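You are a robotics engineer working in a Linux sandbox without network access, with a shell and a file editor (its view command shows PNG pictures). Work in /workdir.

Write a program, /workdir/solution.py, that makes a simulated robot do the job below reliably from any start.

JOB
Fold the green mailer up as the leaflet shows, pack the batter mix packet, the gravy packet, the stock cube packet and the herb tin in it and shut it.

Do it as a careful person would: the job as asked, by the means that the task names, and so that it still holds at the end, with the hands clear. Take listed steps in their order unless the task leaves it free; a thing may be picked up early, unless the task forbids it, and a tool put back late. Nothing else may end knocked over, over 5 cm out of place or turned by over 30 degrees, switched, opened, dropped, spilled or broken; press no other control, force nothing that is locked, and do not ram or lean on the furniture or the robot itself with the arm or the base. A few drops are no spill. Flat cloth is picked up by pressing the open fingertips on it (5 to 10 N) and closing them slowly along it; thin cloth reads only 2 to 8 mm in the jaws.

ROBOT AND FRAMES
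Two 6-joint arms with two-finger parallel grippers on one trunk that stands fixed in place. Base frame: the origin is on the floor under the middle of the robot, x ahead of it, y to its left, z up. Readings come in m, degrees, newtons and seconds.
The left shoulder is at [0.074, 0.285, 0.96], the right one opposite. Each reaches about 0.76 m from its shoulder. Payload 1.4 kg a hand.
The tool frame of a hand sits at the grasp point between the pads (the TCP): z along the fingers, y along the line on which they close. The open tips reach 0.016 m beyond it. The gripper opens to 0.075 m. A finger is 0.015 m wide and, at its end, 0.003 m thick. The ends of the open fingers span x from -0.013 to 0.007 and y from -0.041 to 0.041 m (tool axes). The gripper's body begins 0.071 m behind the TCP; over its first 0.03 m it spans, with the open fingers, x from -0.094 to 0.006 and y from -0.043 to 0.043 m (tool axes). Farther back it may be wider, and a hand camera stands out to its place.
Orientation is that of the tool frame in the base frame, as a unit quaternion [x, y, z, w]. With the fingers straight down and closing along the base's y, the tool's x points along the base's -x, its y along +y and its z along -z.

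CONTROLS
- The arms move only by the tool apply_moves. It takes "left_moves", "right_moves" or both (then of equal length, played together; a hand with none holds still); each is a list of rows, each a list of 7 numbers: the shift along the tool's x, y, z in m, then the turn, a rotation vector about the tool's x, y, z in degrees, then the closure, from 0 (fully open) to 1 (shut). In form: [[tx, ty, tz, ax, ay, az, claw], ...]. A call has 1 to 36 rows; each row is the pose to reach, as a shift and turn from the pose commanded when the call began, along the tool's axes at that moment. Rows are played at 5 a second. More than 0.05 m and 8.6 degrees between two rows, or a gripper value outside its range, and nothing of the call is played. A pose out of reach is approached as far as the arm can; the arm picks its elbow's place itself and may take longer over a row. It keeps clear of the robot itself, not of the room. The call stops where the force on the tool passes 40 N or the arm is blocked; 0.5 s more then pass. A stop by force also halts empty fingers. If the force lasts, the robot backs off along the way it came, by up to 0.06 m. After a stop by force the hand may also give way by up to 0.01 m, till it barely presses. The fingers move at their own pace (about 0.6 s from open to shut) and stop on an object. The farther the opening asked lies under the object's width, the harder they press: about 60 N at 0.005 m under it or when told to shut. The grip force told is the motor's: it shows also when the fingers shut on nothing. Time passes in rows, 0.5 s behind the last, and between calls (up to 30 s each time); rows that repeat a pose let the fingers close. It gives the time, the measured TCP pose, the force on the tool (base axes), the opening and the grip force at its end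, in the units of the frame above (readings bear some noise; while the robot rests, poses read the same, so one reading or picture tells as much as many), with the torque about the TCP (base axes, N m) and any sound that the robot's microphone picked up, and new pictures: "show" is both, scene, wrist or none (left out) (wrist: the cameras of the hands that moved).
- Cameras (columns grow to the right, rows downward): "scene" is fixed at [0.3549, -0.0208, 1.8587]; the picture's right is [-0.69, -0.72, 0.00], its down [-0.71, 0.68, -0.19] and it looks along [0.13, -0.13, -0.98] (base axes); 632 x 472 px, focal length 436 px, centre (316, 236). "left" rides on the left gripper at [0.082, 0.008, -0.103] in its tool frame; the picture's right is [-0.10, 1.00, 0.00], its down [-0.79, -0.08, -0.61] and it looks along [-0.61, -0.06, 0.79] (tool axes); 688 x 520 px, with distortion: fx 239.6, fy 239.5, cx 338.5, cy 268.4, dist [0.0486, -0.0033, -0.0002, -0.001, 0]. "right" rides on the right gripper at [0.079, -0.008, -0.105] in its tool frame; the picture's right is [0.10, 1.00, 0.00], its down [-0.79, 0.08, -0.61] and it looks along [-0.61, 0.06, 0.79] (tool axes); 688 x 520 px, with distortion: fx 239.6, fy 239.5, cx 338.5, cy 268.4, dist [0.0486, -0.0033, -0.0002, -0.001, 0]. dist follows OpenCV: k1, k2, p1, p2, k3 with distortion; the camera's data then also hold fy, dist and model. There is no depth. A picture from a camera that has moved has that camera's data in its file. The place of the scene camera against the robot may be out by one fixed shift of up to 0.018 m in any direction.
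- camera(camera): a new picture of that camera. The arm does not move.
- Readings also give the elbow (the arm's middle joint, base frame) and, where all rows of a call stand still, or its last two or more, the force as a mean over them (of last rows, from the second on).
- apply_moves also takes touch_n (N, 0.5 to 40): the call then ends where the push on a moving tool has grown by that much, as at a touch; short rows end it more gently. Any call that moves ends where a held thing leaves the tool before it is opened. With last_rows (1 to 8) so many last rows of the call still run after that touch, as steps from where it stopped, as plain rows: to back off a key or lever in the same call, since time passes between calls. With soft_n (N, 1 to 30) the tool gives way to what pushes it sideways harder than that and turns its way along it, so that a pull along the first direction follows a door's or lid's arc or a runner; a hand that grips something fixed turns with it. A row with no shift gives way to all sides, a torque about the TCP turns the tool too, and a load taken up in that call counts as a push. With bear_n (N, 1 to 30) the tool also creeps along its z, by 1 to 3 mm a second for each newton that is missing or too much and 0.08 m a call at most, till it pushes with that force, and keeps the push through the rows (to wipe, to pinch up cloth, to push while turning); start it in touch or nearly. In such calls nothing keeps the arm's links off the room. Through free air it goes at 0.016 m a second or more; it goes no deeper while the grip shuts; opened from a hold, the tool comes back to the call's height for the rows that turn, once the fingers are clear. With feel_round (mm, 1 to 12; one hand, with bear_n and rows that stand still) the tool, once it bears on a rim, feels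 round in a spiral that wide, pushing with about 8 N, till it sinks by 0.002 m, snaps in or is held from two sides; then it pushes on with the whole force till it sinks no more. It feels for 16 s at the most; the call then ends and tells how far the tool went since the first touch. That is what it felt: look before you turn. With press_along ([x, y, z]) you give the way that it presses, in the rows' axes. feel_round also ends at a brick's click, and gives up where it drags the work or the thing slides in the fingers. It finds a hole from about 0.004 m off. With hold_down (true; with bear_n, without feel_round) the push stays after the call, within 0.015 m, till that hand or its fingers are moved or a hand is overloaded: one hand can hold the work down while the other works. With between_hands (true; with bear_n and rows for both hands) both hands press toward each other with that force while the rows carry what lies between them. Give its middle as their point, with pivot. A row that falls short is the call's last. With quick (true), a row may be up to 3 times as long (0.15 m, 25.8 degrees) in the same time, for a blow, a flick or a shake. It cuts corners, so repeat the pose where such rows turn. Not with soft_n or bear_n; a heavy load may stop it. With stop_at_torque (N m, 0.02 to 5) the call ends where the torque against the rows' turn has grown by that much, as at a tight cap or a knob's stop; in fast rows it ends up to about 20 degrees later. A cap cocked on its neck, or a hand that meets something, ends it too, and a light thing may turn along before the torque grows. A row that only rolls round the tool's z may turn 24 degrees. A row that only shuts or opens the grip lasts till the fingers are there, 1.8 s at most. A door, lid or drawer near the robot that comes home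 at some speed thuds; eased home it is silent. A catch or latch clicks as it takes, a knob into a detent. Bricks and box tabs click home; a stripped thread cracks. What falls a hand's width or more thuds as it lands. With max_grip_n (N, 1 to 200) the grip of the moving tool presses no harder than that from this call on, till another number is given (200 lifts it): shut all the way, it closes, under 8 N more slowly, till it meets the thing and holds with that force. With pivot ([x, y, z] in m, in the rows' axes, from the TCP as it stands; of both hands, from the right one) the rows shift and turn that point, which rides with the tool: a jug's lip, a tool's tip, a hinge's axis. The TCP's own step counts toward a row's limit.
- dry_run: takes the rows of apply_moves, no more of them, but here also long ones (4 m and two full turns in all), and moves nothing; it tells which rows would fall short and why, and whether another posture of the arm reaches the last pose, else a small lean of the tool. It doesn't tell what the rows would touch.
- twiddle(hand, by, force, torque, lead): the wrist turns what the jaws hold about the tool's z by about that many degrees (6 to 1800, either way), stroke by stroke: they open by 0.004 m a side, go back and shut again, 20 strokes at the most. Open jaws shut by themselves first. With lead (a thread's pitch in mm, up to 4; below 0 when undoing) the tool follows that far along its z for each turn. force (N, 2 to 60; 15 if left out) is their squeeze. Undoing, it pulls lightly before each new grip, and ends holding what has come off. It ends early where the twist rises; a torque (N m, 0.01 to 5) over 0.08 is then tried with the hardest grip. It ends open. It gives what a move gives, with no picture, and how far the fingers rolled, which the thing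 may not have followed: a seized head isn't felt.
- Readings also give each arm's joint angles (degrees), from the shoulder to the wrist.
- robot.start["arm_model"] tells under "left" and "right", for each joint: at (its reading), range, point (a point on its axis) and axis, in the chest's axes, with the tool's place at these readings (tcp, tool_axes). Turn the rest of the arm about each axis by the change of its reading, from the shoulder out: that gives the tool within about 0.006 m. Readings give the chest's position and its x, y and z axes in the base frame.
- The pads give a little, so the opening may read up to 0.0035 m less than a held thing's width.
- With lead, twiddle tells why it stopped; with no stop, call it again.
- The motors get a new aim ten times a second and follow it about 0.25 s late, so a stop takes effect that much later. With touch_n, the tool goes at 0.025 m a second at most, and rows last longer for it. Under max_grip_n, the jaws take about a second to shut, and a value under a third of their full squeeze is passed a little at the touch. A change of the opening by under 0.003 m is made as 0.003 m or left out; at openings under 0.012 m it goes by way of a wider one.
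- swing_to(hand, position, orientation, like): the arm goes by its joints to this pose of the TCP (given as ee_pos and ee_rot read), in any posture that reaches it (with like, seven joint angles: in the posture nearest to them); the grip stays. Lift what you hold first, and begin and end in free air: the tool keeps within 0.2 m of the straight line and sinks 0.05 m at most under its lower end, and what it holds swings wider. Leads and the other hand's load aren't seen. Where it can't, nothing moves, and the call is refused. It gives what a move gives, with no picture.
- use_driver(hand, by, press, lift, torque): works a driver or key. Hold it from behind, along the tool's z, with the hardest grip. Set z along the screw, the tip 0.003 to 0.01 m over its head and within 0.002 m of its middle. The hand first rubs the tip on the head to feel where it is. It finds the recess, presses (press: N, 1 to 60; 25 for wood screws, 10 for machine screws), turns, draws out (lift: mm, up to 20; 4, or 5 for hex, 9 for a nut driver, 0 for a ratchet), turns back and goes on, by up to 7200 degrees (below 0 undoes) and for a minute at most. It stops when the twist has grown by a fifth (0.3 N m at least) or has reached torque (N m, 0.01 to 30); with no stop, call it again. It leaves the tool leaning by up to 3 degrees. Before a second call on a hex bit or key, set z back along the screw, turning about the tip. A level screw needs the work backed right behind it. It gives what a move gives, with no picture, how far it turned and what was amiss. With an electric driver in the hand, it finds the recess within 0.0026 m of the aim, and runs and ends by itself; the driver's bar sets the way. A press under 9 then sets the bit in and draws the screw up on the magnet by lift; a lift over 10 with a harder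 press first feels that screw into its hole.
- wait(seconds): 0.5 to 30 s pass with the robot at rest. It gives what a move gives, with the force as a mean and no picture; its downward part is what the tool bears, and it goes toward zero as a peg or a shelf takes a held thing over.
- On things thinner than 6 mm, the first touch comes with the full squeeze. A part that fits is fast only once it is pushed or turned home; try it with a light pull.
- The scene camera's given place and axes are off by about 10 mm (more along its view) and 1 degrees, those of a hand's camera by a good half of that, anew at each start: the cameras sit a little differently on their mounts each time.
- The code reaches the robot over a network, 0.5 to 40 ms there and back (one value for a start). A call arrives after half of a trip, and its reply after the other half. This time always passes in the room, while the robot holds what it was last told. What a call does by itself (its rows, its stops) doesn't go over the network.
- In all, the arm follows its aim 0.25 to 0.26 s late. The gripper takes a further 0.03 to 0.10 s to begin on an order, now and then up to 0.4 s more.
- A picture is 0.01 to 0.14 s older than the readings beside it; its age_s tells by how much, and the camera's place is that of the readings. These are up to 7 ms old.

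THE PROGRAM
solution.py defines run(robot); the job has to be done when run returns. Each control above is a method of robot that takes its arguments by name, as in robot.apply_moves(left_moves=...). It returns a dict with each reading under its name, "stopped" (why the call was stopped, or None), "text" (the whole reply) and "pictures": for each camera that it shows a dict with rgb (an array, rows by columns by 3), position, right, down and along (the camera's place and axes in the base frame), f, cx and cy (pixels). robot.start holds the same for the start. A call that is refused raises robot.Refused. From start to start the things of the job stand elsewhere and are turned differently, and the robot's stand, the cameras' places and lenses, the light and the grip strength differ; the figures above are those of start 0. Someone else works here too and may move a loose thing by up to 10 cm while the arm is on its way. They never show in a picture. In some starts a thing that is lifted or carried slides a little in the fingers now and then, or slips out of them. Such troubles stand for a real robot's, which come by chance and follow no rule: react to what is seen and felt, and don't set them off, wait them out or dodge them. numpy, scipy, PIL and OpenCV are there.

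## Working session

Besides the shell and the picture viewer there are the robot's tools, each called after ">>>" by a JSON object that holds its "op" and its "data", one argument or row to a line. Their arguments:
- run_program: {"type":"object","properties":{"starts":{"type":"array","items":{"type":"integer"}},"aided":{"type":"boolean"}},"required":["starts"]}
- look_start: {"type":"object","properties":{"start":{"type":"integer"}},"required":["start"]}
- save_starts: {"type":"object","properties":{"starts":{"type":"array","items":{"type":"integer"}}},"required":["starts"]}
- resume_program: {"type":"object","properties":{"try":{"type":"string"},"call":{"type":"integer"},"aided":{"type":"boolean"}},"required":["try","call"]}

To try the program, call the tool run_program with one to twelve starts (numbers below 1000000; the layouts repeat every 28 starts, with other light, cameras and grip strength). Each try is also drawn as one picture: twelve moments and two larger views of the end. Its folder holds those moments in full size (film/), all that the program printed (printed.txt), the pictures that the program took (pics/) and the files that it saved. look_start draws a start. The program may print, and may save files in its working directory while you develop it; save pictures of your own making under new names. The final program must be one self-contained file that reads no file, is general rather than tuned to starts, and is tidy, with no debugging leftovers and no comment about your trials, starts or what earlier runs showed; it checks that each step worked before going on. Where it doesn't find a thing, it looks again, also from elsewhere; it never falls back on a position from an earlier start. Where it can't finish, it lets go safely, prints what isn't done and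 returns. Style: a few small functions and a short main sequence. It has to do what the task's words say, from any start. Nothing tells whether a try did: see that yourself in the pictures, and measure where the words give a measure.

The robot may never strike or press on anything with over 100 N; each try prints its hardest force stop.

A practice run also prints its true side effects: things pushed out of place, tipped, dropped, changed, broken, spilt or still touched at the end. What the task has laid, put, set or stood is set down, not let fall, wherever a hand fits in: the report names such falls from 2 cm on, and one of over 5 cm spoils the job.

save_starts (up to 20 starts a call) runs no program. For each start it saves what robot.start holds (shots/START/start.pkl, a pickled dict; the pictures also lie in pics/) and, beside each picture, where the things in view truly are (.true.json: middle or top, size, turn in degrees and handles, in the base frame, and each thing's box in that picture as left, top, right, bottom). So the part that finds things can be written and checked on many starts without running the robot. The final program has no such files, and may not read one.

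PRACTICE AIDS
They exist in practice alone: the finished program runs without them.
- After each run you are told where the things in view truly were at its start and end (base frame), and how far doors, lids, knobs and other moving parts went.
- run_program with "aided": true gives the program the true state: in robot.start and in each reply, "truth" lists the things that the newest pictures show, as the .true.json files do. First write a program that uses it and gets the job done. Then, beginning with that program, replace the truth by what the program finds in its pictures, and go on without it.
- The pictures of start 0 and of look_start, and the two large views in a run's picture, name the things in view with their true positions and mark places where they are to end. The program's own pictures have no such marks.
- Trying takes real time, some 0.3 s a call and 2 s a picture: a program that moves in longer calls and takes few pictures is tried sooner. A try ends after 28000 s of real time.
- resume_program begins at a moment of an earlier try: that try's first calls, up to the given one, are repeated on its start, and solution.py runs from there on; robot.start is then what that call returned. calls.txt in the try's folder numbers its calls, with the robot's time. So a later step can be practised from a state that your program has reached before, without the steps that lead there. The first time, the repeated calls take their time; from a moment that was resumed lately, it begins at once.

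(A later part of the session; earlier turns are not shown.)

View /workdir/runs/123_start68/film.png

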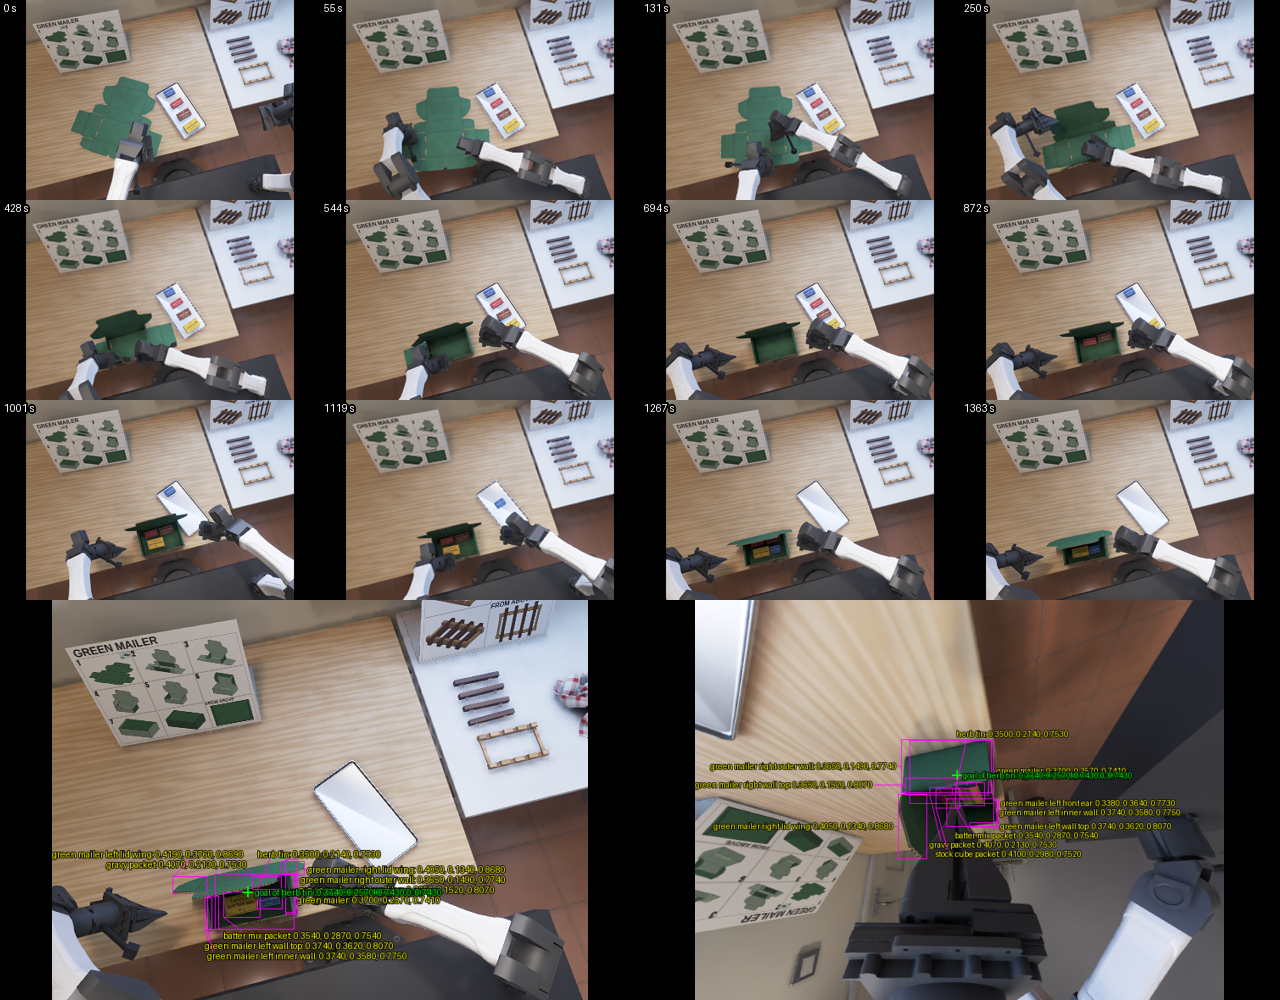

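```bash
cd /workdir; wc src/*.py; cat src/a_base.py src/b_model.py
```

```text
  182  1012  6720 src/a_base.py
  125   716  5571 src/b_model.py
  330  2090 17676 src/c_track.py
  319  1571 14521 src/d_rig.py
  630  3431 28245 src/e_fold.py
  244  1491 11415 src/f_pack.py
   27   125  1097 src/g_main.py
 1857 10436 85245 total
"""Fold the green mailer, pack the three packets and the herb tin in it, and shut it.

A model of the mailer's panels is fitted to the pictures. The fit tells where the mailer
lies, how far each crease is folded, and how far the arms are off their readings. Each
step is planned from that fit, checked with new pictures, and repeated if it fell short.

Lengths are in mm, angles in degrees and forces in N. In the mailer's frame the origin
lies on the table under the middle of its floor, x points to its right wall and y to its lid.
"""
import re
from collections import Counter, namedtuple

import cv2
import numpy as np
from scipy.ndimage import map_coordinates
from scipy.optimize import least_squares
from scipy.spatial.distance import cdist
from scipy.spatial.transform import Rotation

TABLE = 740.0
SIDE = {'left': -1, 'right': 1}
OTHER = {'left': 'right', 'right': 'left'}


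class Unfinished(Exception):
    """A step that can't be done."""


class Stopped(Exception):
    """A hand met something that it didn't expect."""


# ---------------------------------------------------------------- geometry

def vec(*values):
    return np.array(values, float)


def unit(v):
    return v / (np.linalg.norm(v, axis=-1, keepdims=True) + 1e-12)


def cos(angle):
    return np.cos(np.radians(angle))


def sin(angle):
    return np.sin(np.radians(angle))


def atan(y, x):
    return np.degrees(np.arctan2(y, x))


def heading(angle):
    return vec(cos(angle), sin(angle), 0)


def turn(rotation_vector):
    return cv2.Rodrigues(np.radians(np.array(rotation_vector, float)))[0]


def turn_between(a, b):
    """The rotation vector, in a's axes, that takes orientation a to b."""
    return np.degrees(cv2.Rodrigues(a.T @ b)[0].ravel())


def rx(angle):
    return turn([angle, 0, 0])


def rz(angle):
    return turn([0, 0, angle])


def blend(a, b, share):
    return a @ turn(share * turn_between(a, b))


def box_distance(points, low, high):
    return np.linalg.norm(points - np.clip(points, low, high), axis=-1)


UP, LEVEL = vec(0, 0, 1), vec(1, 1, 0)
FINGERS_DOWN = np.diag([-1.0, 1, -1])


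def lean(roll, toward=0, tilt=0):
    """Fingers down, their sloping side facing `roll`, their tips swung `toward` a heading."""
    return turn(np.cross(heading(toward), UP) * tilt) @ rz(roll) @ FINGERS_DOWN


# ---------------------------------------------------------------- the arms' build

JOINT_LOW = vec(-148, -88, 2, -88, 2, -118)
JOINT_HIGH = vec(173, 118, 175, 88, 178, 118)
JOINT_ZERO = vec(0, 0, 90, 90, 90, 0)
JOINT_POINTS = vec((60, 0, 919.1), (80, 0, 960), (80, 0, 1224), (325, 0, 1284), (325, 0, 1210), (325, 0, 1174.7))
JOINT_STIFFNESS = vec(80, 80, 80, 10, 10, 10) * 1000 * np.pi / 180    # N mm a degree
FINGERTIP = vec(-3, 0, 16)
FULL_GAP = 75.0
TRUNK = vec((-70, -430, 830), (170, 430, 890))

Posture = namedtuple('Posture', 'tcp rot points axes')


def posture(hand, joints):
    """The tool's pose and the joints' axes in the base frame."""
    s = -SIDE[hand]
    shoulder = vec(0, 300 * s, 0)
    rest_axes = vec((0, 0, -s), (0, 1, 0), (0, 1, 0), (0, 1, 0), (s, 0, 0), (0, 0, s))
    rot, shift, points, axes = np.eye(3), shoulder, [], []
    for point, axis, angle in zip(JOINT_POINTS, rest_axes, joints - JOINT_ZERO):
        points.append(rot @ point + shift)
        axes.append(rot @ axis)
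        rot = rot @ turn(axis * angle)
        shift = points[-1] - rot @ point
    return Posture(rot @ vec(281, 0, 1043.7) + shift, rot @ FINGERS_DOWN, np.array(points), np.array(axes))


def joints_for(hand, tcp, rot):
    """The joint angles of a tool pose. Those of a pose out of reach lie outside their range."""
    s = -SIDE[hand]
    wrist = tcp + rot @ vec(-44, 0, -166.3) - vec(60, 300 * s, 960)
    azimuth = atan(wrist[1], wrist[0])
    m = rz(-azimuth) @ rot @ FINGERS_DOWN
    pitch, swing, roll = atan(m[0, 2], m[2, 2]), atan(-m[1, 2], np.hypot(m[1, 0], m[1, 1])), atan(m[1, 0], m[1, 1])
    out, up = np.hypot(*wrist[:2]) - 20 + 74 * sin(pitch), wrist[2] + 74 * cos(pitch)
    upper, fore = 264, np.hypot(245, 60)
    elbow = np.degrees(np.arccos(np.clip((out ** 2 + up ** 2 - upper ** 2 - fore ** 2) / (2 * upper * fore), -1, 1)))
    lift = atan(out, up) - atan(fore * sin(elbow), upper + fore * cos(elbow))
    bend = elbow + atan(60, 245) if elbow > 0 else upper + fore - np.hypot(out, up)
    return vec(-s * azimuth, lift, bend, pitch - lift - bend + 180, 90 + s * swing, s * roll)


def joint_room(joints):
    """How far the nearest joint is from its limit; a stretched elbow counts as one."""
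    return min((joints - JOINT_LOW).min(), (JOINT_HIGH - joints).min(), joints[2] - 25)


def nearest_joints(hand, place, rot, point, errors):
    """Joint readings that bring a point of the tool to a place, giving up some lean if need be."""
    true = joints_for(hand, place - rot @ point, rot)
    error = errors(true - errors(true))
    if joint_room(true - error) >= 3:
        return true - error

    def miss(joints):
        pose = posture(hand, joints + error)
        return np.r_[pose.tcp + pose.rot @ point - place, 0.3 * turn_between(pose.rot, rot)]

    low, high = JOINT_LOW + vec(3, 3, 26, 3, 3, 3), JOINT_HIGH - 3
    return least_squares(miss, np.clip(true - error, low + 1, high - 1), bounds=(low, high), max_nfev=30).x


def weight_torques(hand, joints):
    """What the arm's own weight loads each joint with, in N m."""
    pose = posture(hand, joints)
    p = pose.points
    links = ((1.2, (p[1] + p[2]) / 2), (1.0, (p[2] + p[3]) / 2), (0.45, p[4]), (0.4, p[5]),
             (0.6, pose.tcp + pose.rot @ vec(-40, 0, -110)))
    levers = np.cross(pose.axes, UP)
    torques = np.zeros(6)
    for carried_by, (mass, middle) in enumerate(links, 2):
        torques[:carried_by] += mass * 9.81e-3 * np.sum((middle - p) * levers, axis=1)[:carried_by]
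    return torques


def arm_balls(hand, joints, gap):
    """Middles and radii of balls that fill the arm. The last three are its camera and bracket."""
    pose = posture(hand, joints)
    p = pose.points
    limbs = [*np.linspace(p[1], p[2], 6), *np.linspace(p[2], p[3], 6)[1:], p[4] + 30 * -SIDE[hand] * pose.axes[4]]
    tool = [(-44, 0, z, 38) for z in (-165, -135)]
    tool += [(x, y, -90, 26) for x in (-72, -44, -16) for y in (-28, 28)]
    for s in (-1, 1):
        tool += [(x, s * (gap / 2 + y), z, r) for x, y, z, r in
                 ((-3, 1, 11, 6), (-6, 1, 0, 9), (-11, 1, -14, 13), (-10, 4, -34, 16), (-28, 4, -36, 16),
                  (-12, 8, -58, 18), (-44, 8, -60, 18))]
    tool = np.array(tool + [(25, 0, -112, 16), (52, 0, -118, 16), (86, 0, -112, 28)])
    middles = np.r_[limbs, pose.tcp + tool[:, :3] @ pose.rot.T]
    return middles, np.r_[np.full(len(limbs), 46), tool[:, 3]]


# ---------------------------------------------------------------- the mailer's build

CARD = 3.0
Panel = namedtuple('Panel', 'parent hinge outward outline')


def make_panels():
    """The flat blank, with each panel after the one that it hangs on."""
    def whole(half):
        return half + [(-x, y) for x, y in half[::-1]]

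    ear = [(105, 69), (162, 69), (166, 73), (166, 113.5), (141, 126), (105, 128.5)]
    wing = [(96.5, 133), (112, 139), (125, 149), (140, 167), (152.3, 188), (152.3, 234), (96.5, 254)]
    panels = {
        'floor': Panel(None, (0, 0), 0, whole([(108, -66.5), (108, 66.5)])),
        'front': Panel('floor', (0, -66.5), -90,
                       whole([(0, -120.5), (7.4, -123.6), (10.5, -131), (105, -131), (105, -66.5)])),
        'back': Panel('floor', (0, 66.5), 90, whole([(105, 66.5), (105, 131)])),
        'lid': Panel('back', (0, 131), 90, whole([(96.5, 131), (96.5, 260.7)])),
        'tuck': Panel('lid', (0, 260.7), 90, whole([(92, 260.7), (92, 299), (89, 309), (82, 316), (72, 319)])),
    }
    for hand, s in SIDE.items():
        for name, parent, hinge, outline in (
                ('front ear', 'front', 105, [(x, -y) for x, y in ear[::-1]]),
                ('back ear', 'back', 105, ear),
                ('wing', 'lid', 96.5, wing),
                ('outer', 'floor', 108, [(108, -67.3), (173.3, -67.3), (173.3, 67.3), (108, 67.3)]),
                ('top', hand + ' outer', 173.3, [(173.3, -63), (180, -63), (180, 63), (173.3, 63)]),
                ('inner', hand + ' top', 180, [(180, -63), (243, -60), (243, 60), (180, 63)])):
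            panels[f'{hand} {name}'] = Panel(parent, (s * hinge, 0), 90 - 90 * s,
                                             [(s * x, y) for x, y in outline[::s]])
    return panels


PANELS = make_panels()
CREASES = list(PANELS)[1:]
PANEL_BOXES = np.array([[(*bound(panel.outline, axis=0), 0) for panel in PANELS.values()] for bound in (np.min, np.max)])
MAP_ORIGIN, MAP_SCALE = vec(260, 140), 2


def side_folded(hand, outer, top, inner):
    return {hand + ' outer': outer, hand + ' top': top, hand + ' inner': inner}


def hangs_on(name, crease):
    return name is not None and (name == crease or hangs_on(PANELS[name].parent, crease))


def make_panel_map():
    """The flat blank as a picture of panel numbers, with -1 where there is no card."""
    picture = np.full((470 * MAP_SCALE, 520 * MAP_SCALE), -1, np.int16)
    for number, panel in enumerate(PANELS.values()):
        cv2.fillPoly(picture, [np.int32(np.round((panel.outline + MAP_ORIGIN) * MAP_SCALE))], number)
    return picture


PANEL_MAP = make_panel_map()
MOVED_BY = np.array([[hangs_on(name, crease) for crease in CREASES] for name in PANELS])


def panel_at(flat):
    """The numbers of the panels at points of the flat blank."""
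    cell = np.clip((flat[..., :2] + MAP_ORIGIN) * MAP_SCALE + 0.5, 0, vec(*PANEL_MAP.shape[::-1]) - 1).astype(int)
    return PANEL_MAP[cell[..., 1], cell[..., 0]]


Rim = namedtuple('Rim', 'panel flat outward cut')


def make_rim(spacing=6):
    """Points along the panels' outlines; `cut` marks those on an open cut edge."""
    rows = []
    for number, panel in enumerate(PANELS.values()):
        corners = np.c_[panel.outline, np.zeros(len(panel.outline))]
        for a, b in zip(corners, np.roll(corners, -1, axis=0)):
            count = int(np.linalg.norm(b - a) / spacing)
            rows += [(number, a + (b - a) * (k + 0.5) / count, np.cross(unit(b - a), UP)) for k in range(count)]
    panel, flat, outward = map(np.array, zip(*rows))
    tab = (abs(flat[:, 0]) > 242) & (abs(abs(flat[:, 1]) - 35) < 14)
    return Rim(*(part[~tab] for part in (panel, flat, outward, panel_at(flat + outward) < 0)))


RIM = make_rim()


class Shape:
    """The mailer with its creases at given angles: for each panel, flat points map to rot @ point + shift."""

    def __init__(self, angles, origin=vec(0, 0, 0), yaw=0.0):
        placed = {'floor': (rz(yaw), origin + UP * CARD / 2)}
        self.hinges = []
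        for name in CREASES:
            panel = PANELS[name]
            rot, shift = placed[panel.parent]
            hinge, axis = vec(*panel.hinge, 0), heading(panel.outward - 90)
            folded = rot @ turn(axis * angles.get(name, 0))
            placed[name] = (folded, shift + (rot - folded) @ hinge)
            self.hinges.append((rot @ hinge + shift, rot @ axis))
        self.placed = placed
        self.rots, self.shifts = map(np.array, zip(*placed.values()))

    def point(self, name, x, y, inward=0.0):
        """A point of the flat blank, `inward` off the middle of the card toward its inner face."""
        rot, shift = self.placed[name]
        return rot @ vec(x, y, inward) + shift

    def inward(self, name):
        return self.placed[name][0][:, 2]

    def outlines(self):
        return [np.array([self.point(name, *corner) for corner in panel.outline]) for name, panel in PANELS.items()]

    def distance(self, points):
        flat = (points - self.shifts[:, None]) @ self.rots
        return box_distance(flat, *PANEL_BOXES[:, :, None]).min(axis=0)

    def first_hit(self, eye, targets):
        """Where the rays from the eye meet card, as a share of the way to their targets."""
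        start = np.einsum('pij,pi->pj', self.rots, eye - self.shifts)[:, None]
        rays = (targets - eye) @ self.rots
        share = -start[..., 2] / (rays[..., 2] + 1e-9)
        on_card = panel_at(start + share[..., None] * rays) == np.arange(len(PANELS))[:, None]
        return np.where(on_card & (share > 0), share, np.inf).min(axis=0)
```

```bash
cd /workdir; cat src/d_rig.py
```

```text
# ---------------------------------------------------------------- moving the arms

Aim = namedtuple('Aim', 'place rot gap force', defaults=[None] * 4)
NO_FORCE = vec(0, 0, 0)
WATCHING = {'left': Aim(vec(-170, -10, 170), lean(150, 10, 35), 0),
            'right': Aim(vec(200, -40, 150), lean(160, 170, 30), 0)}


def between(a, b, share):
    return Aim(a.place + share * (b.place - a.place), blend(a.rot, b.rot, share),
               a.gap + share * (b.gap - a.gap), a.force + share * (b.force - a.force))


def shifted(aim, shift):
    return aim._replace(place=aim.place + shift)


def rows_needed(a, b, step, turn_step, force_step):
    return int(1 + 0.999 * max(np.linalg.norm(b.place - a.place) / step,
                               np.linalg.norm(turn_between(a.rot, b.rot)) / turn_step,
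                               np.linalg.norm(b.force - a.force) / force_step))


def in_rows(starts, paths, *limits):
    """Cut the arms' paths into equally many rows. What an aim leaves out stays as it was."""
    rows = [starts]
    for k in range(max(map(len, paths.values()))):
        last = rows[-1]
        aims = {arm: Aim(*(old if new is None else np.array(new, float)
                           for old, new in zip(last[arm], path[min(k, len(path) - 1)])))
                for arm, path in paths.items()}
        count = max(rows_needed(last[arm], aims[arm], *limits) for arm in aims)
        rows += [{arm: between(last[arm], aims[arm], (n + 1) / count) for arm in aims} for n in range(count)]
    return rows[1:]


class Arm:
    """Leads a point of the tool through aims in the mailer's frame. An aim's force is what the point should exert."""

    def __init__(self, rig, hand):
        self.rig, self.hand, self.side, self.post = rig, hand, SIDE[hand], WATCHING[hand]
        self.point, self.gap, self.adrift = FINGERTIP, min(self.opening(), FULL_GAP), False
        self.start_afresh()

    def start_afresh(self):
        self.joints = self.reading()
        self.told = Aim(*read_pose(self.rig.reply, self.hand), self.gap, NO_FORCE)
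        self.force, self.trend, self.trim, self.anchor = NO_FORCE, np.zeros(6), np.zeros(6), None

    @property
    def other(self):
        return self.rig.arms[OTHER[self.hand]]

    def mirrored(self, x, y, z):
        """A place on this arm's side of the mailer."""
        return vec(self.side * x, y, z)

    def reading(self):
        return read_joints(self.rig.reply, self.hand)

    def opening(self):
        return self.rig.reply[self.hand + '_finger_gap'] * 1000

    def is_pressing(self):
        return self.force.any()

    def errors(self, joints):
        return self.rig.tracker.joint_errors(self.hand, joints)

    def aim_at(self, joints):
        pose, axes = posture(self.hand, joints + self.errors(joints)), self.rig.axes()
        return Aim(self.rig.from_base(pose.tcp + pose.rot @ self.point), axes.T @ pose.rot, self.gap, self.force @ axes)

    def aim(self):
        return self.aim_at(self.joints)

    def felt_place(self):
        return self.aim_at(self.reading()).place

    def from_shoulder(self, place):
        """How far off a place is, and in which direction."""
        away = place - self.rig.from_base(vec(60, -300 * self.side, 0))
        return np.hypot(*away[:2]), atan(away[1], away[0])

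    def plain_joints(self, aim):
        return joints_for(self.hand, self.rig.to_base(aim.place - aim.rot @ self.point), self.rig.axes() @ aim.rot)

    def joints_at(self, aim):
        return nearest_joints(self.hand, self.rig.to_base(aim.place), self.rig.axes() @ aim.rot, self.point, self.errors)

    def lead_with(self, across=0.0):
        """Lead the middle between the fingertips from now on, or a point that far toward one of them."""
        self.point = FINGERTIP + vec(0, across, 0)

    def levers(self):
        pose = posture(self.hand, self.joints)
        return np.cross(pose.axes, pose.tcp + pose.rot @ self.point - pose.points)

    def order(self, aim):
        """The pose to ask for, so that the soft, sticky joints bring the point to the aim."""
        joints = self.joints_at(aim)
        self.trend = np.clip(self.trend + np.clip((joints - self.joints) / 0.3, -1, 1), -1, 1)
        self.joints, self.gap, self.force = joints, aim.gap, self.rig.axes() @ aim.force
        return self.exerting(self.force)

    def exerting(self, force):
        friction = vec(0.35, 0.5 + 0.09 * abs(weight_torques(self.hand, self.joints)[1]), 0.6, 0.7, 0.65, 0.6)
        asked = self.joints + friction * self.trend + self.levers() @ force / JOINT_STIFFNESS + self.trim
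        return Aim(*posture(self.hand, np.clip(asked, JOINT_LOW, JOINT_HIGH))[:2], self.gap, NO_FORCE)

    def hold_fast(self):
        """Keep the mailer here, against the other hand's pushes, till this hand is moved."""
        self.anchor = read_pose(self.rig.reply, self.hand)[0]

    def resist_drift(self):
        drift = (read_pose(self.rig.reply, self.hand)[0] - self.anchor) * LEVEL
        self.force = np.clip(self.force - 0.2 * (drift - np.clip(drift, -1, 1)), vec(-8, -8, -30), 8)

    def catch_up(self, most):
        """Ask for more where a joint trails, up to what makes a force of `most`."""
        limit = most * np.linalg.norm(self.levers(), axis=1) / JOINT_STIFFNESS + 0.7
        self.trim = np.clip(self.trim + 0.7 * (self.joints - self.reading()), -limit, limit)

    def row(self, order):
        shift = (order.place - self.told.place) @ self.told.rot / 1000
        return np.r_[shift, turn_between(self.told.rot, order.rot), np.clip(1 - order.gap / FULL_GAP, 0, 1)].tolist()

    def move(self, *aims, **options):
        self.rig.move({self: aims}, **options)

    def grip(self, gap, force=None, rows=6):
        """Move the fingers alone."""
        self.gap = gap
        self.rig.play([{self: self.told._replace(gap=gap)}] * rows, force)

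    def stay(self):
        """Tell the arm to stay where it is, so that it is known again what it was last told."""
        read = [self.rig.reply[self.hand + name] for name in ('_ee_pos', '_ee_rot', '_joint angles')]
        try:
            self.rig.robot.swing_to(hand=self.hand, position=read[0], orientation=read[1], like=read[2])
            self.adrift = False
        except self.rig.robot.Refused:
            self.adrift = True

    def crowding(self, aims, with_others=True):
        """A measure of how near the arm comes to its limits, the table and the trunk, the mailer and the other arm."""
        shape, total = self.rig.tracker.shape(), 0
        others, other_radii = arm_balls(self.other.hand, self.other.joints, self.other.gap)
        for aim in aims:
            joints = self.plain_joints(aim)
            middles, radii = arm_balls(self.hand, joints, aim.gap)
            distances = [middles[:, 2] - TABLE - 25, box_distance(middles, *TRUNK)]
            if with_others:
                distances += [shape.distance(middles), np.min(cdist(middles, others) - other_radii, axis=1)]
            room = np.min(distances - radii, axis=1)
            total += np.sum(np.maximum(25 - room, 0) ** 2) + np.clip(5 - joint_room(joints), 0, 20) ** 2
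        return total

    def route(self, places, goal):
        """Aims through the places, the tool turning on the way as its joints would."""
        way = np.cumsum([0, *np.linalg.norm(np.diff(places, axis=0), axis=1) + 1])
        change = self.joints_at(goal) - self.joints
        shares = np.union1d(np.linspace(0, 1, int(2 + max(way[-1] / 35, abs(change).max() / 12))), way / way[-1])
        return [Aim(vec(*(np.interp(share * way[-1], way, column) for column in np.transpose(places))),
                    self.aim_at(self.joints + share * change).rot, goal.gap if share > 0.3 else self.gap, NO_FORCE)
                for share in shares[1:]]

    def travel(self, goal):
        """Go through free air by the roomiest of a few ways."""
        start, end = self.aim().place, goal.place
        aside = self.mirrored(max(230, *self.side * vec(start[0], end[0])), -30, max(140, (start[2] + end[2]) / 2))
        ways = [[], [aside], [start + 60 * UP, aside], [aside, end + 60 * UP]]
        for height in max(start[2], end[2]) + vec(0, 40, 90):
            ways.append([vec(*start[:2], height), vec(*end[:2], height)])
        routes = [self.route([start, *way, end], goal) for way in ways]
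        touched = self.rig.touched
        self.move(*min(routes, key=lambda aims: self.crowding(aims) + 10 * len(aims)), step=40, turn_step=7.5, hold=2)
        self.rig.touched = touched

    def approach(self, goal):
        """Go near the work, and take a closer look from there."""
        self.travel(goal)
        self.rig.glance(self.hand)

    def withdraw(self, gap=None, shift=75 * UP):
        """Ease off, let go, and draw back."""
        self.move(Aim(force=NO_FORCE), force_step=6, hold=2)
        if gap:
            self.grip(gap, rows=3)
        self.move(shifted(self.aim(), shift), hold=0)

    def stand_back(self, rise=0):
        self.lead_with()
        self.travel(shifted(self.post, rise * UP))
        if self.adrift:
            self.stay()
            self.start_afresh()


class Rig:
    """The robot, and what it knows of the mailer."""

    def __init__(self, robot):
        self.robot, self.reply = robot, robot.start
        self.tracker, self.touched, self.unsure = Tracker(), False, []
        self.spot, self.listening_to, self.clicks, self.set_in = None, None, Counter(), {}
        self.arms = {hand: Arm(self, hand) for hand in SIDE}
        self.left, self.right = self.arms.values()

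    def axes(self):
        return rz(self.tracker.frame()[1])

    def to_base(self, place):
        return self.tracker.frame()[0] + place @ self.axes().T

    def from_base(self, place):
        return (place - self.tracker.frame()[0]) @ self.axes()

    def local(self, aim):
        """An aim in the base frame, with its height taken from the table, as one in the mailer's frame."""
        return aim._replace(place=self.from_base(aim.place + TABLE * UP), rot=self.axes().T @ aim.rot)

    def angle(self, crease):
        return self.tracker[crease][0]

    def shape(self, changes=()):
        """The mailer in its own frame, with some of its creases at other angles."""
        return Shape({**self.tracker.angles(), **dict(changes)})

    def view(self, camera):
        return View(camera, self.robot.camera(camera=camera)['pictures'][camera], self.reply)

    def lens(self, view):
        eye, axes = self.tracker.lens(view)[0]
        return Lens(self.from_base(eye), self.axes().T @ axes)

    def expect(self, crease, angle):
        """Take a crease to be at this angle, till the next full look has tried the others too."""
        self.tracker.assume(crease, angle, 8)
        self.unsure.append(crease)

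    def glance(self, hand):
        view = self.view(hand)
        if not self.tracker.update([view], [], self.touched):
            self.touched = True
            self.look()
        self.touched = False
        return view

    def look(self):
        """Fit the model to new pictures from the scene camera and from each hand that isn't pressing."""
        views = [self.view('scene')] + [self.view(hand) for hand, arm in self.arms.items() if not arm.is_pressing()]
        if not self.tracker.update(views, self.unsure, self.touched):
            raise Stopped("the pictures don't show the mailer as expected")
        self.touched, self.unsure = False, []
        return views

    def wait(self, seconds):
        self.note(self.robot.wait(seconds=seconds))

    def note(self, reply):
        self.reply = reply
        self.clicks[self.listening_to] += reply.get('heard', '').count('click')

    def send(self, orders, grip):
        """Send rows of orders. Gives those that were left undone, and why."""
        paths = {arm: [row[arm] for row in orders] for arm in orders[0]}
        orders = in_rows({arm: arm.told for arm in paths}, paths, 48, 8.4, 1)
        while orders:
            moves = {arm.hand + '_moves': [arm.row(row[arm]) for row in orders[:36]] for arm in paths}
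            self.note(self.robot.apply_moves(**moves, **{'max_grip_n': grip} if grip else {}))
            trouble = self.reply['stopped'] or ''.join(re.findall('out of reach.*', self.reply['text']))
            if trouble:
                rows = [*map(int, re.findall(r'row (\d+)', trouble)), len(orders)]
                return orders[min(rows) - 1:], trouble
            for arm in paths:
                arm.told = orders[:36][-1][arm]
            orders = orders[36:]
        return [], None

    def play(self, orders, grip=None):
        """Play rows of orders, going on after a passing hitch: card that gives in the jaws reads as a lost grip."""
        for _ in range(4):
            wanted = {arm: arm.told for arm in self.arms.values()}
            orders, trouble = self.send(orders, grip)
            if not trouble:
                return
            if self.reply['stopped']:
                orders = [{**wanted, **row} for row in orders]
                self.left.adrift = self.right.adrift = True
            else:
                for arm in orders[0]:
                    arm.stay()
            for arm, order in orders[0].items():
                arm.told = Aim(*read_pose(self.reply, arm.hand), order.gap, NO_FORCE)
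            if 'left the tool' not in trouble and 'out of reach' not in trouble:
                break
        for arm in orders[0]:
            arm.start_afresh()
        raise Stopped(trouble)

    def move(self, paths, step=25, turn_step=5, force_step=2, hold=1, track=0, most=4, keep=False, grip=None):
        """Lead the arms along their paths. With `track`, make up for their lag after every so many rows."""
        rows = in_rows({arm: arm.aim() for arm in paths}, paths, step, turn_step, force_step)
        rows += rows[-1:] * hold
        self.touched = True
        for arm in paths:
            arm.trim, arm.anchor = arm.trim * bool(track or keep), None
        holders = [arm for arm in self.arms.values() if arm.anchor is not None and not grip]
        for first in range(0, len(rows), track or len(rows)):
            self.play([{**{arm: arm.order(aim) for arm, aim in row.items()},
                        **{arm: arm.exerting(arm.force - arm.other.force * LEVEL) for arm in holders}}
                       for row in rows[first:][:track or None]], grip)
            for arm in paths if track else ():
                arm.catch_up(most)
            for arm in holders:
                arm.resist_drift()
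```

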